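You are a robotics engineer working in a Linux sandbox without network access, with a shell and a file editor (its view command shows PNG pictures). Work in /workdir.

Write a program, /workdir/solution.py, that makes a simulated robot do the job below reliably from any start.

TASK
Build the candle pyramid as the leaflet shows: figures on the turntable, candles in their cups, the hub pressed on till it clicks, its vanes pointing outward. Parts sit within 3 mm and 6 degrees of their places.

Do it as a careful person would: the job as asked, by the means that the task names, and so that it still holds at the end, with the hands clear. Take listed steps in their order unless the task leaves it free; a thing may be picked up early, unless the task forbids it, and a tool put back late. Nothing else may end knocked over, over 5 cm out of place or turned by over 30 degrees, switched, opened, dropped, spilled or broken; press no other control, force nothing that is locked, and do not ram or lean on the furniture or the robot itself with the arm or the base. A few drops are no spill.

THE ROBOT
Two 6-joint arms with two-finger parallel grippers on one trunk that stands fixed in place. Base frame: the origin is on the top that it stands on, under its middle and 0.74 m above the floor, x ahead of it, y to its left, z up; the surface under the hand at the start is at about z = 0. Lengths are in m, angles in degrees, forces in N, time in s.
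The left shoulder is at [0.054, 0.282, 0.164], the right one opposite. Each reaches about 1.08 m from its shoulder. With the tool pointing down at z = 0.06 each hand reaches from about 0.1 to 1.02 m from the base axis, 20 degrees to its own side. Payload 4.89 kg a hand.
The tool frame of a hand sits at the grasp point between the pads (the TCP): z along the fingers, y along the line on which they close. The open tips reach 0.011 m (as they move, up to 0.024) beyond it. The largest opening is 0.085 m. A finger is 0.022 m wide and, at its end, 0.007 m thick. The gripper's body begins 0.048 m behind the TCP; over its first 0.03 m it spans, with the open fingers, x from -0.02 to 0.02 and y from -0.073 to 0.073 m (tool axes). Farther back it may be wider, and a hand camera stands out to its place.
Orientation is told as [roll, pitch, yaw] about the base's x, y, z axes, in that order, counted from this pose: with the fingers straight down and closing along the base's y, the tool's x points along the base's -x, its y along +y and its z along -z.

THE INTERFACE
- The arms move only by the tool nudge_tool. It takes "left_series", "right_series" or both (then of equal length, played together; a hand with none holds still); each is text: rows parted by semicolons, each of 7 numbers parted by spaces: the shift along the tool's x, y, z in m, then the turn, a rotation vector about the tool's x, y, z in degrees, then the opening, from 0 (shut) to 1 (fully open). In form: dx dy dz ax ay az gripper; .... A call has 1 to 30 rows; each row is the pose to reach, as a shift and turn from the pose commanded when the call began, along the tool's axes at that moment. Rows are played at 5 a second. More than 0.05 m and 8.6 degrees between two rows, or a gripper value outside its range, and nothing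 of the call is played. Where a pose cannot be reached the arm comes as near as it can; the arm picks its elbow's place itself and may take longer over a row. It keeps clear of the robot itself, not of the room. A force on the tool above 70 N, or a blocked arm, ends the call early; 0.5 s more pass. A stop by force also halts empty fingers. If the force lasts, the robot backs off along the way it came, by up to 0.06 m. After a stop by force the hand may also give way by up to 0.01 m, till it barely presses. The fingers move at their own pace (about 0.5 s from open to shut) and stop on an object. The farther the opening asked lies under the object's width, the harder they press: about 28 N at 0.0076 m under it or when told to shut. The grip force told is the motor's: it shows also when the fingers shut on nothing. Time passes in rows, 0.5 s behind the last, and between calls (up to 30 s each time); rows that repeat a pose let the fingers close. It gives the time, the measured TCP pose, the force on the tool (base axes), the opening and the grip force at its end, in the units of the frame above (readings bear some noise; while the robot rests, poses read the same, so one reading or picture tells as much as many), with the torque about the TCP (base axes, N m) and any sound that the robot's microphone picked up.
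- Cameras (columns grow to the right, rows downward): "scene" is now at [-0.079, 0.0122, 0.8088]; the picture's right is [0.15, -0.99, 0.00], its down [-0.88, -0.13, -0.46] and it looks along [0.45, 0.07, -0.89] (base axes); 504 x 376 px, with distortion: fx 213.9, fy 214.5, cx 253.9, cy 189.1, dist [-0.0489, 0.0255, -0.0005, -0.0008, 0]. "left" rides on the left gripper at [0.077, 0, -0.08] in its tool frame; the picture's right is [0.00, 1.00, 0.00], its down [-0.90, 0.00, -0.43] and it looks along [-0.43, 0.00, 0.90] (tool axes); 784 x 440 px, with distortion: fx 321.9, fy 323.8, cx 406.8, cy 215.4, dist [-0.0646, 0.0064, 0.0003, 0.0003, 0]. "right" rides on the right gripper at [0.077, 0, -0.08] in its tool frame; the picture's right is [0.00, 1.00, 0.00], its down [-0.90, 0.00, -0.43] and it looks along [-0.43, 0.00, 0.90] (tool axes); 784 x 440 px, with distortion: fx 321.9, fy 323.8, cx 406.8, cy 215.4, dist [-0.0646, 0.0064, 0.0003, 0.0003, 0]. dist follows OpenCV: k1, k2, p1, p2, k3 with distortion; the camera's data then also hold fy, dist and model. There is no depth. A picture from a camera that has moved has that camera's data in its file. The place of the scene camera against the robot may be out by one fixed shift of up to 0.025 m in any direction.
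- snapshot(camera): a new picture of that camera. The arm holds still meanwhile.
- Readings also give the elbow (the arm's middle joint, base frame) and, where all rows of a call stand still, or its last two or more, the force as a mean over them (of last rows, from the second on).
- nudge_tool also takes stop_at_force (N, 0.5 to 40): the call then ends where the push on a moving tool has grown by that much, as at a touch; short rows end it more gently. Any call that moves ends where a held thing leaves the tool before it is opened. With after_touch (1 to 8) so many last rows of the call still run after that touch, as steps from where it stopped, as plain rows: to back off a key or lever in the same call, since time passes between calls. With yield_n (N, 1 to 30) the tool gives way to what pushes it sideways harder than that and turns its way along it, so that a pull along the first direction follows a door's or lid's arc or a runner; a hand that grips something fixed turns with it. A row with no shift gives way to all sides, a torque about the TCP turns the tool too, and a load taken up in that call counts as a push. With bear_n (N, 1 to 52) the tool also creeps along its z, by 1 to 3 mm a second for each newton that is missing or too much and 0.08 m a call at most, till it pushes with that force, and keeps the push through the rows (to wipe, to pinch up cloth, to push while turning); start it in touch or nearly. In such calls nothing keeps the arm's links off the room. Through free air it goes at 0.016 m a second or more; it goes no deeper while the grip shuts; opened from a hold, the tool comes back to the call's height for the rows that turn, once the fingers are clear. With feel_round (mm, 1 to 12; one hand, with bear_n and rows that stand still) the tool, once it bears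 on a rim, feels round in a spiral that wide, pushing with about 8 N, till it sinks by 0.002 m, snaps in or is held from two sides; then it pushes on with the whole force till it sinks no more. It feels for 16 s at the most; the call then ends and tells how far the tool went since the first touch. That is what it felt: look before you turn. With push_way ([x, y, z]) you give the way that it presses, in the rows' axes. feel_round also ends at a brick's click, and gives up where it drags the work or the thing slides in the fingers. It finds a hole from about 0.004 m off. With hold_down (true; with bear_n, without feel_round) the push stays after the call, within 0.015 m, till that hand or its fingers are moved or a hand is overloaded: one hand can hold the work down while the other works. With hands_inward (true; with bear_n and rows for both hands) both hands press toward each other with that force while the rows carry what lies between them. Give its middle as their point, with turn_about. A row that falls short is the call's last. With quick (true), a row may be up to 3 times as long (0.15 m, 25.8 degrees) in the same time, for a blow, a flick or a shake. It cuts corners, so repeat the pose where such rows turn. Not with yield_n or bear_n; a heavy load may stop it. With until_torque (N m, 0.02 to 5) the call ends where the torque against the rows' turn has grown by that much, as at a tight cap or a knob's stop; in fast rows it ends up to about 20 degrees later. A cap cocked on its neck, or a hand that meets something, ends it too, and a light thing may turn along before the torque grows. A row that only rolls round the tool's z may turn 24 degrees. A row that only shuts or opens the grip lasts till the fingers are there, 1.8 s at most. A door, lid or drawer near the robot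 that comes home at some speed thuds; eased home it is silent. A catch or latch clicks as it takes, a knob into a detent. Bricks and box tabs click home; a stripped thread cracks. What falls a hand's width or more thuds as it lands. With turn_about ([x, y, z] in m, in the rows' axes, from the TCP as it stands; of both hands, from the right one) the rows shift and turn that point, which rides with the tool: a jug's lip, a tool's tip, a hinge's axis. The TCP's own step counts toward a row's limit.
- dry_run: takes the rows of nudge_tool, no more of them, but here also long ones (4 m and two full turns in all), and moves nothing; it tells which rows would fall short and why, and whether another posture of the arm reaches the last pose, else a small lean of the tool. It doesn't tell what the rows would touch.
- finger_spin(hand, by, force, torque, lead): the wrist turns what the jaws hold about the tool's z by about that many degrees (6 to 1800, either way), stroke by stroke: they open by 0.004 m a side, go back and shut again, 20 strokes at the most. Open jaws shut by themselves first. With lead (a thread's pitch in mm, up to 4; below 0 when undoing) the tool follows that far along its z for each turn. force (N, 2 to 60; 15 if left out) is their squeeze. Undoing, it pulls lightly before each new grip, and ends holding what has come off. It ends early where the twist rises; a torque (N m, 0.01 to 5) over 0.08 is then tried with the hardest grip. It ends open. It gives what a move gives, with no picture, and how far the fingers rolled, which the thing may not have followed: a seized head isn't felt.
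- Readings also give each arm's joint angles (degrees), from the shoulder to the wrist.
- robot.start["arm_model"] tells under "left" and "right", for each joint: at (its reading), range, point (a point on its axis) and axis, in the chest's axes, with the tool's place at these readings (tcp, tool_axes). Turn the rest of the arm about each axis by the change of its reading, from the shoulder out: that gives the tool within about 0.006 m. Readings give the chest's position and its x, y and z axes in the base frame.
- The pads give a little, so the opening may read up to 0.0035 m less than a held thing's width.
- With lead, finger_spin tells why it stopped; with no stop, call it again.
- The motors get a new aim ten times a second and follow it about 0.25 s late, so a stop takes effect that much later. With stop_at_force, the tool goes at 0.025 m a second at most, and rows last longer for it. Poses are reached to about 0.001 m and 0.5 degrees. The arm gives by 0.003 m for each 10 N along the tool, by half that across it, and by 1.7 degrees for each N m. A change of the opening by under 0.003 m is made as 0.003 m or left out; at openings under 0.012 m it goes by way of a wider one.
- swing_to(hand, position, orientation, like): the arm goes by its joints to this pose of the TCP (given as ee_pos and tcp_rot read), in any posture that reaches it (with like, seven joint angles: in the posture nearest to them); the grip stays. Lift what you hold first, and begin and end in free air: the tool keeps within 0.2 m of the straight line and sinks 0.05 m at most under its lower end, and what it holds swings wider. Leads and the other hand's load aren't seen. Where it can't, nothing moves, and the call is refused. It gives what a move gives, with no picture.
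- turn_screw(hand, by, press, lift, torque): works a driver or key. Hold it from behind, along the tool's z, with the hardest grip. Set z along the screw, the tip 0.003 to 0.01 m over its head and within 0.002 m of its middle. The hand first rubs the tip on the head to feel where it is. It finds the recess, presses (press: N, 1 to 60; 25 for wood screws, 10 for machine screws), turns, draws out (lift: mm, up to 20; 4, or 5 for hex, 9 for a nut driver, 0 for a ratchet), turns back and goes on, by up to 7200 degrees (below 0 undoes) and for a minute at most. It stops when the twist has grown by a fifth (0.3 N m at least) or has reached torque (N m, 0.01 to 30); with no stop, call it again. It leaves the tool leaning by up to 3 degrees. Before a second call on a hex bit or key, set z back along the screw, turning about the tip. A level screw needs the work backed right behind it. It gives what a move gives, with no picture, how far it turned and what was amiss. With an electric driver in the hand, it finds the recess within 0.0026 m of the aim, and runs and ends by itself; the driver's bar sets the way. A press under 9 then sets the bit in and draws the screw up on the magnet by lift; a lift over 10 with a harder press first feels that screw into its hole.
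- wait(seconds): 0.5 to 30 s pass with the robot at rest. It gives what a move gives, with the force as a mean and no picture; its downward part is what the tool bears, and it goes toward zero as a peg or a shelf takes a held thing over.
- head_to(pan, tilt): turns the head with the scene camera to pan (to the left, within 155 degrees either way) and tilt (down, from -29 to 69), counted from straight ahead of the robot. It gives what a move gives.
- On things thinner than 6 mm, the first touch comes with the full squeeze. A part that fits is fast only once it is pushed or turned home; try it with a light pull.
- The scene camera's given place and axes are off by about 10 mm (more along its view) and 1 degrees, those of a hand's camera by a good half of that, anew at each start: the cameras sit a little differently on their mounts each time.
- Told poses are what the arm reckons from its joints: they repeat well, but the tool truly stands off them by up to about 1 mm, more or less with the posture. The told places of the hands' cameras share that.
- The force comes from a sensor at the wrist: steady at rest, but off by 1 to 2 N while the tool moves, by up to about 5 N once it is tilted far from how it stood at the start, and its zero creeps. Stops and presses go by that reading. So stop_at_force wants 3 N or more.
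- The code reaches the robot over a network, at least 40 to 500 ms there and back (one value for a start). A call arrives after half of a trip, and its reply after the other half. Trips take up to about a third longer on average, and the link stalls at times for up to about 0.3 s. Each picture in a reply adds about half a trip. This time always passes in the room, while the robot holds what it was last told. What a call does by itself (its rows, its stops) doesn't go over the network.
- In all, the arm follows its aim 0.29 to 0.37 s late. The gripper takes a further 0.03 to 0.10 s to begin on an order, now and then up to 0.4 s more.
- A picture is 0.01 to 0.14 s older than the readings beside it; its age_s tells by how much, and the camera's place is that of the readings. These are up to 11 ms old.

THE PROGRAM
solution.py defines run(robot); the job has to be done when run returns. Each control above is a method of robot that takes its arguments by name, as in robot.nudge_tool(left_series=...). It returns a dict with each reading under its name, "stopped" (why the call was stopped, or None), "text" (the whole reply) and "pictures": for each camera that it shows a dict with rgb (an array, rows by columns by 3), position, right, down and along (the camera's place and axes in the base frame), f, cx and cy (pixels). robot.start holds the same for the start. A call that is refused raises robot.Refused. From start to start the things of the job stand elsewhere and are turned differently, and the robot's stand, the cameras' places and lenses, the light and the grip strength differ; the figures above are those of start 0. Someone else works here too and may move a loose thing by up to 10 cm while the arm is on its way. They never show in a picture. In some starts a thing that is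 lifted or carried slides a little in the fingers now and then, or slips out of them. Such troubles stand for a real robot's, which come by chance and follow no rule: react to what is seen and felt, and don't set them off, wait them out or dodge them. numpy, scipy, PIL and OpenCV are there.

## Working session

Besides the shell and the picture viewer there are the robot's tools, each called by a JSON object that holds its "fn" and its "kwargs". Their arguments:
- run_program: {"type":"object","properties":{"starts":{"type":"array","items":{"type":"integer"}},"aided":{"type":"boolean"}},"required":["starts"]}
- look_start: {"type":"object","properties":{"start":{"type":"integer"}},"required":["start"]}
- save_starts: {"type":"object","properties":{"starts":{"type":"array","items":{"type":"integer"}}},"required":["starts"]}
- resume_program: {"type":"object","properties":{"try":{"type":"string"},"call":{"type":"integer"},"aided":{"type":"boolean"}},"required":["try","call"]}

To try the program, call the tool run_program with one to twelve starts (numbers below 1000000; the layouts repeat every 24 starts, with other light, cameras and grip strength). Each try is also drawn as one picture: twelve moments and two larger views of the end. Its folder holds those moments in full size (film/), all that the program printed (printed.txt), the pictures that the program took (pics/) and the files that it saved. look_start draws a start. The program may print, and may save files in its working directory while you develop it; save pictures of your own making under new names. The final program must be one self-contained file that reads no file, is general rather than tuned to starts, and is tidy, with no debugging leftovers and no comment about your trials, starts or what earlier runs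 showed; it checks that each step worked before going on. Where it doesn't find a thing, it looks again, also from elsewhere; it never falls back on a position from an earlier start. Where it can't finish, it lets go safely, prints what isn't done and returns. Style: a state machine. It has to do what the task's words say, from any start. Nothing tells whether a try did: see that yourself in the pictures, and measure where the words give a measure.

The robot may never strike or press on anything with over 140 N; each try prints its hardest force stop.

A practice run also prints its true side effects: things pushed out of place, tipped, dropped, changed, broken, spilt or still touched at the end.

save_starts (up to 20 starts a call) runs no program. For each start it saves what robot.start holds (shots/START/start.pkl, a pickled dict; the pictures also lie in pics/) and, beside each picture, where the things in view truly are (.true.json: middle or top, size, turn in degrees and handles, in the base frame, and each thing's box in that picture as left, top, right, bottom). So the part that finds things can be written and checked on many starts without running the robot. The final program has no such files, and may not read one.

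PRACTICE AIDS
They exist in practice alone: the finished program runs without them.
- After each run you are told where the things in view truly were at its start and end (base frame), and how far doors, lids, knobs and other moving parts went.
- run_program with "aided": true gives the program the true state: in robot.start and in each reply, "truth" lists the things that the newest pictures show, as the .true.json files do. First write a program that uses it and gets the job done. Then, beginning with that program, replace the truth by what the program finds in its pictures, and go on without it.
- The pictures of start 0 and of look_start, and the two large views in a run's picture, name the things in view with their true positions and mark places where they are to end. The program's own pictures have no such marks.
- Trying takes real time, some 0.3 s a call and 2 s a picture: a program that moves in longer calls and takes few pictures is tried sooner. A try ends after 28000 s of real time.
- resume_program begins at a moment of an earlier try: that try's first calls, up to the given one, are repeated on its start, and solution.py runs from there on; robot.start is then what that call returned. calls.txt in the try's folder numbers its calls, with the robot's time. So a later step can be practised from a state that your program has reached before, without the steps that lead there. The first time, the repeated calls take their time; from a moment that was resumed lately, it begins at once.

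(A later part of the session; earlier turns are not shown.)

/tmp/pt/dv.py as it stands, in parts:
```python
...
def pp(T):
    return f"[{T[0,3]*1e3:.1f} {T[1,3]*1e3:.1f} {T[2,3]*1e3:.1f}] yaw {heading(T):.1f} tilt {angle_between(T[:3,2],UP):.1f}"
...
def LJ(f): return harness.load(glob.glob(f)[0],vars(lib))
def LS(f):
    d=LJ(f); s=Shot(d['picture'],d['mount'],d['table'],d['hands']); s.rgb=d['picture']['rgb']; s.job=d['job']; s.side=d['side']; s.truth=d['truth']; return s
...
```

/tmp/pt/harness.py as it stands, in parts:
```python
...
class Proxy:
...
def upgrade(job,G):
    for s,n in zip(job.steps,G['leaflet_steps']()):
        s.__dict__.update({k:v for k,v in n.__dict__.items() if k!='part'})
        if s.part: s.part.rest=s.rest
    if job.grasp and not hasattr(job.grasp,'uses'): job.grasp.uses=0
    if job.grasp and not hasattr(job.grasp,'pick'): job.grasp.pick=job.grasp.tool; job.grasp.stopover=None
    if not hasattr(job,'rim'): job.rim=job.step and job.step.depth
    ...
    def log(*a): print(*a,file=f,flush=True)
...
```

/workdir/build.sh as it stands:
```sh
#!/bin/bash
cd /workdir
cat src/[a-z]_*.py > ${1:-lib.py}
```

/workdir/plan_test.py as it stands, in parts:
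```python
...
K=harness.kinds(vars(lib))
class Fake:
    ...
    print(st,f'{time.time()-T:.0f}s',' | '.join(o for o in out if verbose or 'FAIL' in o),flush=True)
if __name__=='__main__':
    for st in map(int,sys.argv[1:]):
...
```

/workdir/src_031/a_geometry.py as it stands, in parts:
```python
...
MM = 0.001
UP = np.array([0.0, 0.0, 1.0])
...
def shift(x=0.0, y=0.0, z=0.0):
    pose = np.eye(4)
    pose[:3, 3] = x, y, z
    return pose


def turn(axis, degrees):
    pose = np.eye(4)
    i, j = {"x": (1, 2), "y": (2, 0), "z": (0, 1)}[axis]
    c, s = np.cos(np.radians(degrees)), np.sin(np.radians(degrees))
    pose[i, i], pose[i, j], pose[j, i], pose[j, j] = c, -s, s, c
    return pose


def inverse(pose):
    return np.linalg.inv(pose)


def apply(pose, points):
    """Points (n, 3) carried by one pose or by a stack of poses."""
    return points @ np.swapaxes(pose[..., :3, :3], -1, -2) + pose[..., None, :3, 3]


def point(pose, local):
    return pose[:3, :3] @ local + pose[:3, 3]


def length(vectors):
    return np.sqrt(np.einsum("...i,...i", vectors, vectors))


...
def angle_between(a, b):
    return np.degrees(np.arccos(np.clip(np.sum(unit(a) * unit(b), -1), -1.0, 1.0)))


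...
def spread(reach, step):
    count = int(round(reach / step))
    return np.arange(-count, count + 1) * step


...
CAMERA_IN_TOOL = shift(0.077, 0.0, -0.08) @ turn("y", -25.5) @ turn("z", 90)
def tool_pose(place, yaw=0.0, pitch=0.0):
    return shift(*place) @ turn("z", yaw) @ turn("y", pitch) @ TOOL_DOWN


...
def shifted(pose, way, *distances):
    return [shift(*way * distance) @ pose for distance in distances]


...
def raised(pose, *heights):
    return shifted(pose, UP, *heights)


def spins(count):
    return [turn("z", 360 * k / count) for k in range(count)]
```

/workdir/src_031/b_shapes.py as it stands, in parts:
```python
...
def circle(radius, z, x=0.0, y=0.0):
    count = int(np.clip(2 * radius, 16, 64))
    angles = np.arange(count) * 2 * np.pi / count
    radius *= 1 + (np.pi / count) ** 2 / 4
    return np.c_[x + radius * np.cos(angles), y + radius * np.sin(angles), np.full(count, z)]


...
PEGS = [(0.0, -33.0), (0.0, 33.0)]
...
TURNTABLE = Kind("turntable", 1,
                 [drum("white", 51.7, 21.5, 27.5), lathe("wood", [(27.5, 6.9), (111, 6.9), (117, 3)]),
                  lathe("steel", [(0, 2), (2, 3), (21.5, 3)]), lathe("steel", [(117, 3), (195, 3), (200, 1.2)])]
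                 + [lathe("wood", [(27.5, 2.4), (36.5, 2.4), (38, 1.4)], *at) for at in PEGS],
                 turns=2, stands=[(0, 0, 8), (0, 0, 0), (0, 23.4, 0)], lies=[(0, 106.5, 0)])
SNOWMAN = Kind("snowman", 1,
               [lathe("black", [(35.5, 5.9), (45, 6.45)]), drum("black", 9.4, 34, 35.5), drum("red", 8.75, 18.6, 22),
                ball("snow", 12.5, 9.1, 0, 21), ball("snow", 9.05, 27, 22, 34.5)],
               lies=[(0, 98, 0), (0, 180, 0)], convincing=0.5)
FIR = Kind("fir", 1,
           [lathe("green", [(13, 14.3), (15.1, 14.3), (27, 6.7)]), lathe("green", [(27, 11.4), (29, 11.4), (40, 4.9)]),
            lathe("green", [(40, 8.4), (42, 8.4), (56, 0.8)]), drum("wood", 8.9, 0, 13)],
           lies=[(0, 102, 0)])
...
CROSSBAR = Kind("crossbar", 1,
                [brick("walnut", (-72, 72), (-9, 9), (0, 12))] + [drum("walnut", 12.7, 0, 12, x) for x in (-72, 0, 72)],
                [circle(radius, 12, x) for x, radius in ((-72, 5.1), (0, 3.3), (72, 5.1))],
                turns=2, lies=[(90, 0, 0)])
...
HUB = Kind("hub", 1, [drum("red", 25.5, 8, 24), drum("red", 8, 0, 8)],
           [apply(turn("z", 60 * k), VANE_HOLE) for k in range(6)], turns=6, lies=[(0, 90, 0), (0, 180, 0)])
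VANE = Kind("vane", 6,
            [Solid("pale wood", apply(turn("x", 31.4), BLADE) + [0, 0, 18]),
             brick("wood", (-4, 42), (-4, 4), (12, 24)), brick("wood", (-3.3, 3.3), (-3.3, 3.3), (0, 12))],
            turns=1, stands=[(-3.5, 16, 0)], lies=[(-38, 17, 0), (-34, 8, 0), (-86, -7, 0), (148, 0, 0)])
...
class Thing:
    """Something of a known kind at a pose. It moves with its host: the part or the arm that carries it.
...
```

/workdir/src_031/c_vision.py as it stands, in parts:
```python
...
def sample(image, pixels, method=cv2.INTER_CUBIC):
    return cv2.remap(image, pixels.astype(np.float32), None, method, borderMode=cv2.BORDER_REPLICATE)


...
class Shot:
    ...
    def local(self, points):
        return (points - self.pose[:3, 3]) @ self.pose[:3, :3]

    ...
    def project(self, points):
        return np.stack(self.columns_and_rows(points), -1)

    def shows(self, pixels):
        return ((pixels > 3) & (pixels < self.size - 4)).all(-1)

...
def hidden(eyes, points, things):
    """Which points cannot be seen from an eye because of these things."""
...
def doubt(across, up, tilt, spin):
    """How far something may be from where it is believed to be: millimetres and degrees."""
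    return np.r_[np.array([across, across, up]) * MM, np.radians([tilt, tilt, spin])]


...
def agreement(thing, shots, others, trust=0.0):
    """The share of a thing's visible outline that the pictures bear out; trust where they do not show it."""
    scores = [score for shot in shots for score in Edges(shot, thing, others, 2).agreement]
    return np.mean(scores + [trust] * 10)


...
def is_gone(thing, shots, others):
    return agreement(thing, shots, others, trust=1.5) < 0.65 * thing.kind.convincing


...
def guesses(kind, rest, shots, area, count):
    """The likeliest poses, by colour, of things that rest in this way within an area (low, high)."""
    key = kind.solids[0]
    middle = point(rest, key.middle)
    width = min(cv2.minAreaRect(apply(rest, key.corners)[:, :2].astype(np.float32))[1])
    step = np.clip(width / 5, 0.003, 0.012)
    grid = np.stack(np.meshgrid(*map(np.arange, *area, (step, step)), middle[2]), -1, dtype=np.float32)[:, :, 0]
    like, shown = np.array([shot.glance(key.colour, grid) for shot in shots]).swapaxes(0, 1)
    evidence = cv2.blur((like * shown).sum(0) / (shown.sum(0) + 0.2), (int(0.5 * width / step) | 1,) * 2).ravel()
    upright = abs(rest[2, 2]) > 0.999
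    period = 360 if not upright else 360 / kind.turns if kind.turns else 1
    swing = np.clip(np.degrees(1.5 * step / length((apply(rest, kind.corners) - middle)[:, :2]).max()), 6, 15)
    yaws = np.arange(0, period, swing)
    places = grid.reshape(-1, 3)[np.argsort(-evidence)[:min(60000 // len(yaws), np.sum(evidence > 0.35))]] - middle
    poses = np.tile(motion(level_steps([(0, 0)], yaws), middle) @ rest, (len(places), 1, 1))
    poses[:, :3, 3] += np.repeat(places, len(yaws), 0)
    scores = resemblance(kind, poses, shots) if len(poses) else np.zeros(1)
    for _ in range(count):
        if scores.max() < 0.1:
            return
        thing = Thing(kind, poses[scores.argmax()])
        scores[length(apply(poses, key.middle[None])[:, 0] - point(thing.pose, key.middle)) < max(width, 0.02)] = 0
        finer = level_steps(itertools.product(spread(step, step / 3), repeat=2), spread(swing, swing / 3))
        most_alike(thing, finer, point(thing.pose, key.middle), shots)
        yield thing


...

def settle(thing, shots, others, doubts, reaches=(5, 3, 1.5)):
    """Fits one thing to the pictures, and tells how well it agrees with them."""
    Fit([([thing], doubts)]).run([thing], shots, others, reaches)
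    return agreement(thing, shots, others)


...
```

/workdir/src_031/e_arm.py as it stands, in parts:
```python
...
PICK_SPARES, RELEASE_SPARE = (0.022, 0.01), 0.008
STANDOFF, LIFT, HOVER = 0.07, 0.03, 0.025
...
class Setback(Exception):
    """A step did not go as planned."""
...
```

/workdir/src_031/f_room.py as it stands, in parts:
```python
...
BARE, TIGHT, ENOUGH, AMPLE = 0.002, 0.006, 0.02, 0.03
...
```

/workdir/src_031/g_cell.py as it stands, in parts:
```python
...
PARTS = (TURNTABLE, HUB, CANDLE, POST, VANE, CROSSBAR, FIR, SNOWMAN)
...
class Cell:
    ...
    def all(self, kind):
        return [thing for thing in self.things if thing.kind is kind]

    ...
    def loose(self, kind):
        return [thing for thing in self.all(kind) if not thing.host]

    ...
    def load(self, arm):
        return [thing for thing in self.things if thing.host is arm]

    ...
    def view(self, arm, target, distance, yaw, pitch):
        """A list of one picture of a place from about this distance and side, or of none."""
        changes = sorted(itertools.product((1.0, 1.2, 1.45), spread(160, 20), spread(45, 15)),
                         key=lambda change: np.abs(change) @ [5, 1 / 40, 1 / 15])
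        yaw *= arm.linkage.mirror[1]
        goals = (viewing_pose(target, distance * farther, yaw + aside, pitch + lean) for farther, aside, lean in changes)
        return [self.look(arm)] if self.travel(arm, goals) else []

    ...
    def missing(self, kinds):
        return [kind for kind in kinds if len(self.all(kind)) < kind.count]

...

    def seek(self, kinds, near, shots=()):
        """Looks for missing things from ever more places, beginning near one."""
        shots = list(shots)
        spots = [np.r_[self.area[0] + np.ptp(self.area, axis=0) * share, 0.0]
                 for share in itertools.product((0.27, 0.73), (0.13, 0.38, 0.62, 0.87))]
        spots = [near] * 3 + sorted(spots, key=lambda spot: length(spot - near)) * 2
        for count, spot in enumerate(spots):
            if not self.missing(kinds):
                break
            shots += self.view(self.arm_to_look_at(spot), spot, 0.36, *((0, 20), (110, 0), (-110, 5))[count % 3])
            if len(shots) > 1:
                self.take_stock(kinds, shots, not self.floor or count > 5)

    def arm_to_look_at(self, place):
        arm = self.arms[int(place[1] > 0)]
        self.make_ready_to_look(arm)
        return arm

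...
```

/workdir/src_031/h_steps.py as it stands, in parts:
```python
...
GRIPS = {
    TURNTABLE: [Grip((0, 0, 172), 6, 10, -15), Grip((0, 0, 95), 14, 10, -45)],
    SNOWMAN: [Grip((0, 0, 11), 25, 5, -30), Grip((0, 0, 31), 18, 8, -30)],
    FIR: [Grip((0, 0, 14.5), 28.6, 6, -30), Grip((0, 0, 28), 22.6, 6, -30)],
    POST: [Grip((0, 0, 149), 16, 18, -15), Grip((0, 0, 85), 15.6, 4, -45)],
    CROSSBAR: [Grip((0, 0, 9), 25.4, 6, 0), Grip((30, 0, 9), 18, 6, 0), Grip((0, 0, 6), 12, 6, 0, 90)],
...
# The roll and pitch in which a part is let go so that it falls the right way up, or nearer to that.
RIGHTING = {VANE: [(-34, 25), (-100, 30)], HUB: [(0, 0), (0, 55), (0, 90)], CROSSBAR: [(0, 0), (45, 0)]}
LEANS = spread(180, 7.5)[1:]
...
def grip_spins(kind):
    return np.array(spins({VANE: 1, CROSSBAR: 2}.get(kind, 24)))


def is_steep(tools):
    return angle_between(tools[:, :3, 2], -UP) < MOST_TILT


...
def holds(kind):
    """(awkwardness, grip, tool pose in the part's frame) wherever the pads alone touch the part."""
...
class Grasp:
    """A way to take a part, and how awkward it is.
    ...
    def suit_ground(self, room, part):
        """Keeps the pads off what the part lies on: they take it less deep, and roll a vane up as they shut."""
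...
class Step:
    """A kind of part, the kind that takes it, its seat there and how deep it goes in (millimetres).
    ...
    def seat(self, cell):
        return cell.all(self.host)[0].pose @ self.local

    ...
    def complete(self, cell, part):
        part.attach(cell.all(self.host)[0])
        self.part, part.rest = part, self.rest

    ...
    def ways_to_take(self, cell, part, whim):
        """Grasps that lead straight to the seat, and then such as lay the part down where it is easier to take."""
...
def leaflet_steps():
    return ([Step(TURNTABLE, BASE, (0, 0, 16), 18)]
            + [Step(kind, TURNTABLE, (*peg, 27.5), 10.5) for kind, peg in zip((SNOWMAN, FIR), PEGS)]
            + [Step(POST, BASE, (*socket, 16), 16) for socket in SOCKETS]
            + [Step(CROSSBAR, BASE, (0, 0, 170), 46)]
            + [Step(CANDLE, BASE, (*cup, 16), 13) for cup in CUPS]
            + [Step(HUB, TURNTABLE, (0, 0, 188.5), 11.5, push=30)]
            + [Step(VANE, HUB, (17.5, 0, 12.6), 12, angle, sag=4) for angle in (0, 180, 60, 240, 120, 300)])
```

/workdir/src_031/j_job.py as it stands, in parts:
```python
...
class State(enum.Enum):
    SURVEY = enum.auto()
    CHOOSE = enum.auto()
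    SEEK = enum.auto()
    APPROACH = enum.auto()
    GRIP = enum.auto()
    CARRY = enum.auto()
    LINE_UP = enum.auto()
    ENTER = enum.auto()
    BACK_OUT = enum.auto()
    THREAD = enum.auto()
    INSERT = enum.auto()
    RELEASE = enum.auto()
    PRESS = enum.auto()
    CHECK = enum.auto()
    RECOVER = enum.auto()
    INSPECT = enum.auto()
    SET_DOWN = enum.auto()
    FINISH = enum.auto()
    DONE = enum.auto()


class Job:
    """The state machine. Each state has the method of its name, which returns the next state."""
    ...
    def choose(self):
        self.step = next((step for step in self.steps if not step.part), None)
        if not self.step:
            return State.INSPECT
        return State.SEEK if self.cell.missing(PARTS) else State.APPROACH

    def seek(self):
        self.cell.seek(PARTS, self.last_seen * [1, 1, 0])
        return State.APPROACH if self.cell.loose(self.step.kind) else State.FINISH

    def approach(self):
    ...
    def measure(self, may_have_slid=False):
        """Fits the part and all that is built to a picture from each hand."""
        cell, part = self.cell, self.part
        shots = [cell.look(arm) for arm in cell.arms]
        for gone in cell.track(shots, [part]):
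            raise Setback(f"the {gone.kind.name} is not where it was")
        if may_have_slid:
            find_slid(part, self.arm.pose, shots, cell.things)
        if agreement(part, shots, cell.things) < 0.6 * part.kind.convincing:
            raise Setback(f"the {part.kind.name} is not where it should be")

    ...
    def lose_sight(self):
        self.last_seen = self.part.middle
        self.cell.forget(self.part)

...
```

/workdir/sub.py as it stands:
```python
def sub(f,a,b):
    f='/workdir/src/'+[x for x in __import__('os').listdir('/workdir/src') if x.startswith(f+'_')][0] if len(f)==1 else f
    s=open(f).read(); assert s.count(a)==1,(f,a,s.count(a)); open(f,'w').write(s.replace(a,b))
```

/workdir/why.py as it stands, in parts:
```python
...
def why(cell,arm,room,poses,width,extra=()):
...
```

View /workdir/v/m.png

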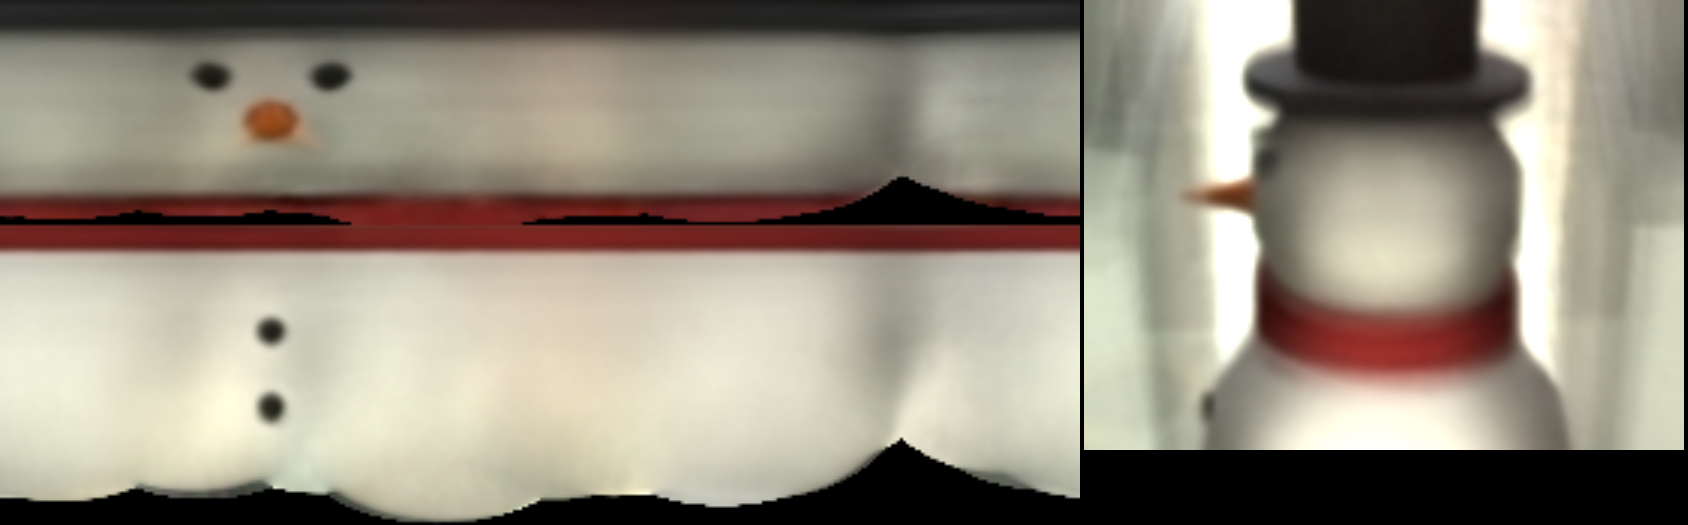

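```bash
cd /workdir; export OMP_NUM_THREADS=1; cat > t.py <<'EOF'
from dv import *
FACE = np.array([(8.4, 3.05, 30), (8.4, -3.05, 30), (12.3, 0, 13), (12.8, 0, 8), (10, 0, 27), (12, 0, 27)]) * MM
def face_scores(thing, shots, others):
    poses = thing.pose @ np.array(spins(360))
    marks, scores = apply(poses, FACE).reshape(-1, 3), 0
    for shot in shots:
        pixels = shot.project(marks)
        ring = circle(2.3, 0)[:, :2] * MM * shot.lens[0] / length(shot.local(thing.middle))
        blue = np.log(sample(shot.image[..., 2], pixels[:, None] + np.r_[[[0, 0]], ring]).clip(0) + 100)
        darker = np.percentile(blue[:, 1:], 30, axis=1) - blue[:, 0]
        seen = shot.shows(pixels) & ~hidden(shot.pose[:3, 3], marks, [thing, *others, *shot.hands])
        scores += (darker.clip(0, 1.5) * seen).reshape(len(poses), -1).sum(1)
    return scores
O=pickle.load(open('v/snow2.pkl','rb')); R=[]
for run,n,state,sd,pose,a in O:
    s=LS(f'runs/{run}/shot_{n:04d}.pkl'); th=Thing(SNOWMAN,pose@turn('z',-90)); eye=point(inverse(th.pose),s.pose[:3,3])
    sc=face_scores(th,[s],[x for x in s.job.cell.things if x is not s.job.part]); e=(sc.argmax()+180)%360-180
    R.append((length(eye),abs(np.degrees(np.arctan2(eye[1],eye[0]))),angle_between(eye,UP),e,sc.max(),sc[12:-12].max(),np.r_[sc[:4],sc[-4:]].max()))
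R=np.array(R)
for lo,hi in ((0,.15),(.15,.21),(.21,.28),(.28,.5)):
    for a,b in ((0,30),(30,60),(60,85),(85,110),(110,180)):
        r=R[(R[:,0]>lo)&(R[:,0]<=hi)&(R[:,1]>=a)&(R[:,1]<b)]
        if len(r): print(lo,hi,a,b,len(r),'tilt %.0f'%np.median(r[:,2]),'err',np.percentile(abs(r[:,3]),(50,90,100)),'true',np.percentile(r[:,6],(0,50)).round(2),'false',np.percentile(r[:,5],(50,100)).round(2))
EOF
python t.py
```

```text
0 0.15 0 30 14 tilt 62 err [1. 1. 2.] true [6.26 7.43] false [1.39 1.7 ]
0 0.15 30 60 16 tilt 61 err [2.  2.5 4. ] true [4.05 6.76] false [1.7  2.87]
0 0.15 60 85 32 tilt 61 err [3.  4.9 5. ] true [1.4  3.91] false [1.45 2.52]
0 0.15 85 110 17 tilt 58 err [  1.   8. 139.] true [1.02 2.42] false [1.07 2.59]
0 0.15 110 180 40 tilt 59 err [118.5 171.1 177. ] true [0. 0.] false [0.94 1.55]
0.15 0.21 0 30 8 tilt 49 err [0. 1. 1.] true [4.53 5.46] false [1.44 1.5 ]
0.15 0.21 30 60 9 tilt 50 err [1.  1.4 3. ] true [2.97 4.51] false [0.96 1.5 ]
0.15 0.21 60 85 16 tilt 50 err [ 1.  3. 37.] true [0.56 3.42] false [1.15 2.64]
0.15 0.21 85 110 9 tilt 46 err [1.  1.2 2. ] true [1.6  3.06] false [0.83 1.55]
0.15 0.21 110 180 21 tilt 50 err [124. 161. 169.] true [0. 0.] false [0.94 1.66]
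0.21 0.28 0 30 5 tilt 61 err [  1.   91.6 152. ] true [0.55 0.74] false [0.49 1.1 ]
0.21 0.28 30 60 25 tilt 63 err [  3.  160.6 178. ] true [0.  1.2] false [0.76 1.64]
0.21 0.28 60 85 19 tilt 63 err [ 38. 170. 171.] true [0.   0.65] false [0.96 1.57]
0.21 0.28 85 110 8 tilt 63 err [ 2.  12.7 33. ] true [0.65 0.9 ] false [0.65 1.5 ]
0.21 0.28 110 180 50 tilt 63 err [ 76.  131.3 152. ] true [0. 0.] false [0.78 1.95]
0.28 0.5 60 85 2 tilt 64 err [ 73.5 120.3 132. ] true [0.   0.12] false [0.8  0.84]
0.28 0.5 110 180 3 tilt 65 err [143.  145.4 146. ] true [0. 0.] false [0.22 0.3 ]
```

```bash
cd /workdir; export OMP_NUM_THREADS=1; python - <<'EOF'
from sub import sub
sub('b','''               lies=[(0, 98, 0), (0, 180, 0)], convincing=0.5)
''','''               turns=1, lies=[(0, 98, 0), (0, 180, 0)], convincing=0.5)
FACE = np.array([(8.4, 3.05, 30), (8.4, -3.05, 30), (10, 0, 27), (12, 0, 27), (12.3, 0, 13), (12.8, 0, 8)]) * MM
''')
sub('c','''    period = 360 if not upright else 360 / kind.turns if kind.turns else 1
''','''    period = 360 if not upright else 360 / kind.turns if kind.turns and kind is not SNOWMAN else 1
''')
sub('c','''def settle(thing, shots''','''def find_face(snowman, shots, others, reach, least):
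    """Turns the snowman, by up to reach, to where dark spots show his eyes, nose and buttons. Tells whether any do."""
    poses = snowman.pose @ np.array([turn("z", angle) for angle in spread(reach, 1)])
    marks, scores = apply(poses, FACE).reshape(-1, 3), np.zeros(len(poses))
    for shot in shots:
        pixels = shot.project(marks)
        ring = circle(2.3, 0)[:, :2] * MM * shot.lens[0] / length(shot.local(snowman.middle))
        blue = np.log(sample(shot.image[..., 2], pixels[:, None] + np.r_[[(0, 0)], ring]).clip(0) + 100)
        darker = np.percentile(blue[:, 1:], 30, axis=1) - blue[:, 0]
        seen = shot.shows(pixels) & ~hidden(shot.pose[:3, 3], marks, others + shot.hands)
        scores += (darker.clip(0, 1.5) * seen).reshape(len(poses), -1).sum(1)
    if scores.max() > least:
        snowman.pose = poses[scores.argmax()]
    return scores.max() > least


def settle(thing, shots''')
sub('g','''    def seek(self, kinds''','''    def study_face(self, snowman):
        """Goes round the snowman until it is plain which way he looks. Tells whether that is known."""
        arm, shots = self.arm_to_look_at(snowman.middle), []
        for yaw, least in ((0, 4), (115, 4), (-115, 4), (180, 3), (60, 3), (-60, 1.5)):
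            shots += self.view(arm, snowman.middle, 0.18, yaw, -20)
            if shots:
                settle(snowman, shots, self.things, doubt(1, 0.3, 1, 2))
                if is_gone(snowman, shots[-1:], self.things):
                    break
                if find_face(snowman, shots, self.things, 180, least):
                    return True
        return False

    def seek(self, kinds''')
sub('j','''    APPROACH = enum.auto()
''','''    STUDY = enum.auto()
    APPROACH = enum.auto()
''')
sub('j','''State.SEEK if self.cell.missing(PARTS) else State.APPROACH''','''State.SEEK if self.cell.missing(PARTS) else State.STUDY''')
sub('j','''        return State.APPROACH if self.cell.loose(self.step.kind) else State.FINISH
''','''        return State.STUDY if self.cell.loose(self.step.kind) else State.FINISH

    def study(self):
        """The snowman is to look outward, and his face shows only from nearby."""
        self.part = self.cell.loose(self.step.kind)[0]
        if self.part.kind is SNOWMAN and not self.cell.study_face(self.part):
            self.lose_sight()
            raise Setback("the snowman's face is not seen")
        return State.APPROACH
''')
sub('j','''        if agreement(part, shots, cell.things) < 0.6''','''        if part.kind is SNOWMAN:
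            find_face(part, shots, cell.things, 25, 4.5)
        if agreement(part, shots, cell.things) < 0.6''')
sub('h','''            + [Step(kind, TURNTABLE, (*peg, 27.5), 10.5) for kind, peg in zip((SNOWMAN, FIR), PEGS)]''','''            + [Step(kind, TURNTABLE, (33, 0, 27.5), 10.5, angle) for kind, angle in ((SNOWMAN, -90), (FIR, 90))]''')
sub('h','''RIGHTING = {VANE: [(-34, 25), (-100, 30)], HUB: [(0, 0), (0, 55), (0, 90)], CROSSBAR: [(0, 0), (45, 0)]}''','''RIGHTING = {VANE: [(-34, 25), (-100, 30)], HUB: [(0, 0), (0, 55), (0, 90)], CROSSBAR: [(0, 0), (45, 0)],
            SNOWMAN: [(0, 0), (0, 98)]}''')
EOF
./build.sh; cat > t2.py <<'EOF'
from plan_test import *
for st in map(int,sys.argv[1:]):
  W,area=pickle.load(open(f'vw/world{st}.pkl','rb')); out=[]
  for yaw in range(0,360,60):
    job=Job(Fake(st)); c=job.cell; c.things=[Thing(K[n],p) for n,p in W]; c.area=area; c.floor=0
    for a in c.arms: a.aim=a.pose=tool_pose(np.array([0.48,-0.24,0.58])*a.linkage.mirror)
    s0=job.steps[0]; t=c.all(TURNTABLE)[0]; t.pose=s0.seat(c)@turn('z',180*(yaw//60%2)); s0.complete(c,t)
    job.step=step=job.steps[1]; p=c.all(SNOWMAN)[0]; p.pose=shift(*p.pose[:3,3])@turn('z',yaw); t0=time.time()
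    g=next(step.ways_to_take(c,p,0),None)
    if g is None: out.append('NONE'); continue
    eye=(g.tool@CAMERA_IN_TOOL)[:3,3]
    out.append(f"{g.arm.side[0]}{'S' if g.stopover is not None else ''} c{g.cost:.1f} w{g.width*1e3:.0f} a{abs(np.degrees(np.arctan2(eye[1],eye[0]))):.0f} l{np.degrees(np.arcsin(g.tool[2,0])):.0f} {time.time()-t0:.0f}s")
  print(st,' | '.join(out),flush=True)
EOF
seq 0 23 | xargs -P2 -n6 python t2.py
```

```text
6 r c3.7 w18 a0 l-22 11s | l c0.9 w25 a15 l-22 2s | l c1.2 w25 a30 l-22 2s | r c1.6 w25 a30 l-22 4s | l c0.4 w25 a0 l-30 1s | l c0.6 w25 a15 l-22 1s
0 l c1.7 w25 a15 l-22 4s | l c1.5 w25 a15 l-30 2s | r c2.8 w25 a30 l-22 7s | lS c0.9 w25 a120 l-15 85s | l c1.5 w25 a15 l-30 3s | l c0.8 w25 a30 l-30 1s
7 l c1.3 w25 a15 l-22 3s | l c1.1 w25 a45 l-30 2s | l c1.9 w25 a45 l-22 5s | lS c0.7 w25 a135 l-22 85s | r c1.8 w25 a15 l-30 3s | l c0.9 w25 a15 l-22 1s
8 l c0.4 w25 a0 l-30 1s | l c0.9 w25 a15 l-22 1s | lS c0.4 w25 a165 l-30 63s | lS c0.4 w25 a135 l-30 51s | l c3.2 w25 a60 l-38 7s | l c0.6 w25 a15 l-30 1s
1 r c3.1 w25 a45 l-22 7s | rS c1.3 w25 a165 l-30 73s | rS c1.3 w25 a105 l-30 72s | r c1.6 w25 a45 l-30 3s | l c0.9 w25 a15 l-22 1s | l c1.5 w25 a45 l-30 3s
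2 l c0.8 w25 a15 l-22 1s | r c2.0 w25 a15 l-22 4s | r c2.8 w25 a30 l-22 6s | l c7.3 w25 a60 l60 11s | l c0.5 w25 a30 l-30 0s | l c0.4 w25 a0 l-30 1s
9 r c8.1 w18 a45 l-15 13s | l c3.5 w18 a0 l-38 7s | rS c1.6 w25 a60 l-15 75s | l c2.0 w18 a0 l-22 3s | r c7.8 w18 a45 l-15 8s | l c3.6 w18 a0 l-22 7s
10 r c0.7 w25 a15 l-22 1s | r c2.2 w25 a45 l-22 5s | r c9.9 w18 a45 l-15 14s | r c2.2 w25 a30 l-22 5s | r c2.3 w25 a30 l-22 5s | r c0.6 w25 a15 l-30 1s
11 r c9.3 w18 a45 l-15 14s | l c1.8 w25 a45 l-22 4s | l c0.9 w25 a15 l-22 1s | l c3.2 w18 a45 l-22 10s | l c0.9 w25 a15 l-30 1s | l c1.0 w25 a45 l-30 2s
3 r c3.1 w25 a15 l-22 6s | lS c1.1 w25 a180 l-15 58s | lS c1.1 w25 a120 l-15 94s | r c2.0 w25 a15 l-22 4s | r c2.0 w25 a30 l-30 5s | r c3.7 w25 a45 l-30 10s
Still running in the background as job /tmp/bash_jobs.1000/5506a2546727 (pid 3334).
```

```bash
cd /workdir; cat /tmp/bash_jobs.1000/5506a2546727/stdout | tail -14; head -5 runs/031_start111/calls.txt | cut -c1-250; grep -n "stopped" runs/031_start111/calls.txt | cut -c1-200 | head -30
```

```text
6 r c3.7 w18 a0 l-22 11s | l c0.9 w25 a15 l-22 2s | l c1.2 w25 a30 l-22 2s | r c1.6 w25 a30 l-22 4s | l c0.4 w25 a0 l-30 1s | l c0.6 w25 a15 l-22 1s
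0 l c1.7 w25 a15 l-22 4s | l c1.5 w25 a15 l-30 2s | r c2.8 w25 a30 l-22 7s | lS c0.9 w25 a120 l-15 85s | l c1.5 w25 a15 l-30 3s | l c0.8 w25 a30 l-30 1s
7 l c1.3 w25 a15 l-22 3s | l c1.1 w25 a45 l-30 2s | l c1.9 w25 a45 l-22 5s | lS c0.7 w25 a135 l-22 85s | r c1.8 w25 a15 l-30 3s | l c0.9 w25 a15 l-22 1s
8 l c0.4 w25 a0 l-30 1s | l c0.9 w25 a15 l-22 1s | lS c0.4 w25 a165 l-30 63s | lS c0.4 w25 a135 l-30 51s | l c3.2 w25 a60 l-38 7s | l c0.6 w25 a15 l-30 1s
1 r c3.1 w25 a45 l-22 7s | rS c1.3 w25 a165 l-30 73s | rS c1.3 w25 a105 l-30 72s | r c1.6 w25 a45 l-30 3s | l c0.9 w25 a15 l-22 1s | l c1.5 w25 a45 l-30 3s
2 l c0.8 w25 a15 l-22 1s | r c2.0 w25 a15 l-22 4s | r c2.8 w25 a30 l-22 6s | l c7.3 w25 a60 l60 11s | l c0.5 w25 a30 l-30 0s | l c0.4 w25 a0 l-30 1s
9 r c8.1 w18 a45 l-15 13s | l c3.5 w18 a0 l-38 7s | rS c1.6 w25 a60 l-15 75s | l c2.0 w18 a0 l-22 3s | r c7.8 w18 a45 l-15 8s | l c3.6 w18 a0 l-22 7s
10 r c0.7 w25 a15 l-22 1s | r c2.2 w25 a45 l-22 5s | r c9.9 w18 a45 l-15 14s | r c2.2 w25 a30 l-22 5s | r c2.3 w25 a30 l-22 5s | r c0.6 w25 a15 l-30 1s
11 r c9.3 w18 a45 l-15 14s | l c1.8 w25 a45 l-22 4s | l c0.9 w25 a15 l-22 1s | l c3.2 w18 a45 l-22 10s | l c0.9 w25 a15 l-30 1s | l c1.0 w25 a45 l-30 2s
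3 r c3.1 w25 a15 l-22 6s | lS c1.1 w25 a180 l-15 58s | lS c1.1 w25 a120 l-15 94s | r c2.0 w25 a15 l-22 4s | r c2.0 w25 a30 l-30 5s | r c3.7 w25 a45 l-30 10s
4 l c0.5 w25 a0 l-22 1s | l c0.5 w25 a30 l-30 1s | r c4.0 w18 a30 l-30 10s | lS c0.5 w25 a150 l-30 95s | l c6.4 w25 a60 l45 14s | l c2.1 w25 a15 l-22 5s
12 l c1.6 w25 a45 l-30 4s | lS c0.7 w25 a120 l-30 92s | lS c0.7 w25 a180 l-30 87s | lS c0.7 w25 a120 l-30 89s | l c1.1 w25 a45 l-30 1s | l c0.7 w25 a0 l-30 1s
5 l c0.8 w25 a15 l-30 1s | r c2.5 w25 a45 l-22 5s | lS c0.5 w25 a165 l-30 87s | lS c0.5 w25 a135 l-30 83s | l c1.9 w25 a45 l-45 4s | l c1.1 w25 a15 l-22 1s
1 1.5 s nudge_tool
2 3.0 s nudge_tool
3 3.1 s dry_run
4 5.8 s nudge_tool
5 6.1 s dry_run
```

```bash
cd /workdir; kill -- -$(cat /tmp/bash_jobs.1000/5506a2546727/pid) 2>/dev/null; grep -B3 "slipped\|left the\|leaves\|has left" runs/02[5-9]*/log.txt runs/030*/log.txt -h | grep -v "PRINT The\|RECOVER\|^--" | grep "stopped" | cut -c1-260 | head -20; grep -l "slipped" runs/02*/printed.txt
```

```text
    #63 l 30r  t155.6 [0.2245, 0.2578, 0.3141] F [-0.7, 0.4, 0.6] w 0.0 stopped in row 5 (left hand): the held thing left the tool; the commanded pose is now the measured one  (1.6s)
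PRINT CARRY: the left arm was held up: stopped in row 5 (left hand): the held thing left the tool; the commanded pose is now the measured one
    #192 l 30r  t466.1 [0.2753, 0.2469, 0.2303] F [-2.0, -0.2, -0.8] w 0.0 stopped in row 21 (left hand): the held thing left the tool; the commanded pose is now the measured one {'heard': 'thud'} (5.1s)
PRINT CARRY: the left arm was held up: stopped in row 21 (left hand): the held thing left the tool; the commanded pose is now the measured one
    #101 l 24r  t217.5 [0.2481, 0.0722, 0.09] F [-0.3, -0.8, 0.5] w 0.0 stopped in row 10 (left hand): the held thing left the tool; the commanded pose is now the measured one  (2.7s)
PRINT CARRY: the left arm was held up: stopped in row 10 (left hand): the held thing left the tool; the commanded pose is now the measured one
    #535 r 30r  t1135.9 [0.4009, -0.1397, 0.2488] F [0.7, -1.0, -0.9] w 0.0 stopped in row 19 (right hand): the held thing left the tool; the commanded pose is now the measured one {'heard': 'thud'} (5.5s)
PRINT CARRY: the right arm was held up: stopped in row 19 (right hand): the held thing left the tool; the commanded pose is now the measured one
    #502 r 12r  t1160.6 [0.5116, -0.2272, 0.187] F [2.0, -0.4, -2.8] w 0.0 stopped in row 11 (right hand): the held thing left the tool; the commanded pose is now the measured one  (2.0s)
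runs/028_start78/printed.txt
runs/029_start88/printed.txt
runs/029_start90/printed.txt
```

```bash
cd /workdir; export OMP_NUM_THREADS=1; for s in 94 95 96 97 98 99 100 101 102 103; do echo "== $s"; grep "PRINT\|FORCED\|EXAMINED\|^SET_DOWN" runs/030_start$s/log.txt | grep -v "forced drop\|slipped out" | sed 's/EXAMINED \([a-z]*\) .* ->/EX \1/; s/ real.*//; s/array//' | uniq -c | cut -c5-120 | head -22; done
```

```text
== 94
  1 FORCED DROP fir [317.3 139.1 63.4] yaw -142.2 tilt 34.7
  1 EX fir [('[337.9 122.9 17.3] yaw -156.5 tilt 101.8', ([-141.,   75., -157.]))]
 11 PRINT APPROACH: there is no way to take the fir
  1 SET_DOWN #323 fir
  1 PRINT Not in place: fir, post, post, crossbar, candle, candle, candle, candle, hub, vane, vane, vane, vane, vane
== 95
  1 FORCED DROP crossbar [411.8 -161.4 145.9] yaw 54.1 tilt 0.3
  1 EX crossbar [('[392.9 -137.9 20.1] yaw 10.7 tilt 14.9', ([-7., 13., 11.]))]
  1 FORCED DROP hub [250.4 3.0 236.9] yaw -104.8 tilt 13.4
  1 PRINT Not in place: hub, vane, vane, vane, vane, vane, vane.
== 96
  1 FORCED DROP vane [289.7 -56.0 255.9] yaw -137.4 tilt 9.2
  1 EX vane [('[334.1 -111.3 23.9] yaw 173.1 tilt 167.8', ([168.,  -1., 173.]))]
  1 FORCED DROP vane [205.8 -178.8 129.7] yaw -14.8 tilt 13.8
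  1 EX vane [('[274.5 -68.2 6.3] yaw -86.5 tilt 62.4', ([-62.,   2., -86.]))]
  1 PRINT GRIP: the vane is not where it was
  1 EX vane [('[210.1 -143.8 23.0] yaw -31.7 tilt 38.8', ([-34.,  20., -32.]))]
  1 FORCED DROP vane [404.9 -32.3 160.5] yaw -61.0 tilt 9.3
  1 EX vane [('[270.0 -70.7 4.7] yaw -47.9 tilt 23.0', ([-21.,  10., -48.]))]
 11 PRINT APPROACH: there is no way to take the vane
  1 SET_DOWN #880 vane
  1 PRINT Not in place: vane, vane, vane.
== 97
  1 FORCED DROP fir [453.5 101.3 217.1] yaw -111.9 tilt 11.5
  1 EX fir [('[449.4 119.3 17.0] yaw -156.9 tilt 101.8', ([ 134.,   73., -157.]))]
 11 PRINT APPROACH: there is no way to take the fir
  1 SET_DOWN #329 fir
  1 PRINT Not in place: fir, post, post, crossbar, candle, candle, candle, candle, hub, vane, vane, vane, vane, vane
== 98
  1 FORCED DROP candle [444.5 92.1 97.5] yaw -89.6 tilt 0.0
  1 EX candle [('[443.6 92.2 -1.8] yaw -17.0 tilt 0.6', ([ -0.,   0., -17.]))]
  1 FORCED DROP vane [425.2 -68.1 274.5] yaw 17.3 tilt 7.1
  1 EX vane [('[456.1 -38.4 2.2] yaw -64.5 tilt 34.6', ([-34.,   8., -65.]))]
  1 FORCED DROP vane [357.8 -15.1 290.3] yaw -81.7 tilt 1.2
  1 EX vane [('[292.1 -35.0 19.7] yaw -72.7 tilt 130.8', ([131.,   0., -73.]))]
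 11 PRINT APPROACH: there is no way to take the vane
  1 SET_DOWN #854 vane
  1 PRINT Not in place: vane, vane.
== 99
  1 FORCED DROP snowman [291.6 187.7 221.3] yaw 2.0 tilt 0.5
  1 PRINT Not in place: snowman, fir, post, post, crossbar, candle, candle, candle, candle, hub, vane, vane, vane, v
== 100
  1 PRINT GRIP: the hub is not where it was
  1 EX hub [('[149.9 -570.0 30.4] yaw -119.7 tilt 169.9', ([ 174.,    8., -120.]))]
  1 SET_DOWN #453 hub
  1 EX hub []
  1 EX hub [('[583.9 -453.8 26.5] yaw -174.2 tilt 91.5', ([  96.,   75., -174.]))]
  1 FORCED DROP hub [515.7 -246.0 169.5] yaw 38.4 tilt 60.9
  1 EX hub [('[392.5 -180.0 24.7] yaw -173.3 tilt 179.7', ([ 180.,   -0., -173.]))]
  1 SET_DOWN #552 hub
  1 EX hub [('[560.5 -420.0 26.9] yaw -1.5 tilt 89.2', ([89., 44., -2.]))]
  1 SET_DOWN #628 vane
  1 EX vane [('[608.6 -476.1 1.4] yaw 122.2 tilt 33.5', ([-33.,   8., 122.]))]
 12 PRINT APPROACH: there is no way to take the vane
  1 SET_DOWN #985 vane
  1 PRINT Not in place: vane.
== 101
  1 FORCED DROP hub [332.8 -358.5 125.9] yaw -135.7 tilt 28.2
  1 EX hub [('[307.2 -360.8 0.4] yaw -19.9 tilt 0.1', ([ -0.,  -0., -20.]))]
  1 PRINT GRIP: the vane is not where it was
  1 EX vane [('[240.4 -288.2 23.0] yaw -2.0 tilt 34.2', ([-28.,  20.,  -2.]))]
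  1 FORCED DROP vane [239.2 -150.6 298.7] yaw 157.4 tilt 6.5
  1 EX vane [('[235.2 -302.1 25.2] yaw -3.4 tilt 36.8', ([-31.,  22.,  -3.]))]
  1 FORCED DROP vane [339.6 -106.9 207.9] yaw 49.4 tilt 6.3
  1 EX vane [('[407.1 -179.4 18.8] yaw 86.1 tilt 129.0', ([129.,  -1.,  86.]))]
  1 PRINT GRIP: the vane is not where it was
  6 EX vane []
  1 PRINT APPROACH: there is no way to take the vane
  3 EX vane []
  1 EX vane [('[440.1 -180.5 0.1] yaw 89.4 tilt 79.3', ([-79., -12.,  89.]))]
  9 PRINT APPROACH: there is no way to take the vane
  1 SET_DOWN #1165 vane
  1 PRINT Not in place: vane, vane.
== 102
  1 FORCED DROP candle [362.8 -18.7 405.5] yaw -6.9 tilt 0.3
  1 EX candle [('[361.8 -3.9 48.7] yaw 130.7 tilt 88.7', ([-82.,  80., 131.]))]
 12 PRINT APPROACH: there is no way to take the candle
  1 SET_DOWN #579 candle
  1 PRINT Not in place: candle, hub, vane, vane, vane, vane, vane, vane.
== 103
  1 FORCED DROP candle [425.8 208.2 74.9] yaw -108.2 tilt 21.2
  1 EX candle [('[427.0 193.9 33.2] yaw 83.4 tilt 113.9', ([158.,  64.,  83.]))]
  1 SET_DOWN #402 candle
  1 EX candle [('[586.5 -392.8 7.4] yaw -178.9 tilt 89.8', ([ -90.,   69., -179.]))]
  1 FORCED DROP hub [239.8 -96.8 155.3] yaw 138.1 tilt 26.5
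  1 EX hub [('[131.3 -316.5 26.1] yaw -152.2 tilt 88.8', ([ -22.,   89., -152.]))]
  1 PRINT GRIP: the hub does not come away
  1 SET_DOWN #556 hub
  1 EX hub [('[582.2 -422.6 27.9] yaw 6.2 tilt 93.4', ([97., 60.,  6.]))]
  1 PRINT APPROACH: the right arm was held up: stopped in row 17 (right hand): the arm was blocked; the commanded po
  1 PRINT APPROACH: the right arm was held up: stopped in row 17 (right hand): the arm was blocked (forearm on somet
  1 FORCED DROP vane [453.4 -46.6 149.9] yaw 0.2 tilt 16.2
  1 EX vane [('[425.9 -6.3 21.9] yaw 25.7 tilt 138.1', ([138.,  -0.,  26.]))]
 12 PRINT APPROACH: there is no way to take the vane
  1 SET_DOWN #1053 vane
  1 PRINT Not in place: vane.
```

```bash
cd /workdir; export OMP_NUM_THREADS=1; cat > pk.py <<'EOF'
from dv import *
import why
def picks(c,part,top=4):
    out=[]
    for arm in c.arms:
        room=c.room(arm,without=part); room.without=part
        for cost,grip,tool in holds(part.kind):
            tools=grip_spins(part.kind)@tool
            for each in tools[is_steep(part.pose@tools)]:
                g=Grasp(arm,each,grip,cost)
                if not g.suit_ground(room,part): continue
                p=part.pose@g.pick
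                a=max(why.why(c,arm,room,shifted(p,way,0,.03,STANDOFF)+raised(p,LIFT),g.width+PICK_SPARES[1]) for way in (-p[:3,2],UP))
                out.append((a[0],f"{arm.side[0]} g{GRIPS[part.kind].index(grip)} t{angle_between(p[:3,2],-UP):.0f} {why.f(a)}"))
    out.sort(reverse=True)
    return f"{sum(o[0]>=TIGHT for o in out)}/{len(out)} "+' | '.join(o[1] for o in out[:top])
def cases():
    for s in (94,97,102,96,98,101,103):
        seen=[]
        for f in sorted(glob.glob(f'runs/030_start{s}/job_*_APPROACH.pkl')):
            j=LJ(f); c=j.cell; harness.upgrade(j,vars(lib))
            for a in c.arms: a.aim=a.pose=tool_pose(np.array([0.45,-0.35,0.58])*a.linkage.mirror)
            for p in c.loose(j.step.kind):
                if p.kind is not TURNTABLE and angle_between(p.pose[:3,2],UP)>20 and not any(length(p.middle-x)<.01 for x in seen):
                    seen.append(p.middle); yield s,f,j,p
if __name__=='__main__':
    for s,f,j,p in cases():
        print(s,f[-17:-13],p.kind.name,pp(p.pose),picks(j.cell,p))
EOF
python pk.py
```

```text
94 0161 fir [337.9 122.9 17.3] yaw -156.5 tilt 101.8 0/12 r g0 t51 -71pads0/floor | l g0 t51 -71pads0/floor | r g0 t51 -71pads0/floor | r g0 t57 -78pads0/floor
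97 0167 fir [449.4 119.3 17.0] yaw -156.9 tilt 101.8 0/0 
102 0300 candle [361.8 -3.9 48.7] yaw 130.7 tilt 88.7 0/1192 r g1 t8 0pads0/post | r g1 t68 0pads0/post | r g1 t68 0pads0/post | r g1 t68 0pads0/base
96 0510 vane [334.1 -111.3 23.9] yaw 173.1 tilt 167.8 0/0 
96 0593 vane [274.5 -68.2 6.3] yaw -86.5 tilt 62.4 0/0 
96 0634 vane [210.1 -143.8 23.0] yaw -31.7 tilt 38.8 75/136 r g1 t15 38 | r g1 t15 38 | r g1 t16 33 | r g1 t16 33
96 0718 vane [270.0 -70.7 4.7] yaw -47.9 tilt 23.0 0/120 r g1 t64 0pads0/vane | r g1 t57 0pads0/vane | r g1 t50 0pads0/vane | r g1 t50 0pads0/vane
98 0606 vane [456.1 -38.4 2.2] yaw -64.5 tilt 34.6 0/128 r g1 t63 0links0/leaflet | r g1 t56 0links0/leaflet | r g1 t49 0links0/leaflet | r g1 t49 0links0/leaflet
98 0692 vane [292.1 -35.0 19.7] yaw -72.7 tilt 130.8 0/0 
101 0625 vane [240.4 -288.2 23.0] yaw -2.0 tilt 34.2 38/136 r g1 t15 43 | r g1 t15 43 | r g1 t17 36 | r g1 t17 36
101 0679 vane [235.2 -302.1 25.2] yaw -3.4 tilt 36.8 29/136 r g1 t18 44 | r g1 t15 41 | r g1 t23 35 | r g1 t29 29
101 0770 vane [407.1 -179.4 18.8] yaw 86.1 tilt 129.0 0/0 
103 0391 candle [427.0 193.9 33.2] yaw 83.4 tilt 113.9 151/696 l g1 t10 45 | l g1 t13 44 | l g1 t11 43 | l g1 t11 40
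103 0427 candle [586.5 -392.8 7.4] yaw -178.9 tilt 89.8 88/304 r g1 t10 15 | r g1 t61 15 | r g0 t53 15 | r g0 t46 15
103 0518 hub [131.3 -316.5 26.1] yaw -152.2 tilt 88.8 13/372 r g0 t62 22 | r g0 t55 20 | r g0 t54 19 | r g0 t61 19
103 0583 hub [582.2 -422.6 27.9] yaw 6.2 tilt 93.4 100/360 r g0 t49 60 | r g0 t42 60 | r g0 t4 60 | r g0 t4 60
103 0720 vane [425.9 -6.3 21.9] yaw 25.7 tilt 138.1 0/4 r g0 t61 -77pads0/floor | l g0 t61 -77pads0/floor | l g0 t61 -77pads0/floor | r g0 t61 -99reach5
```

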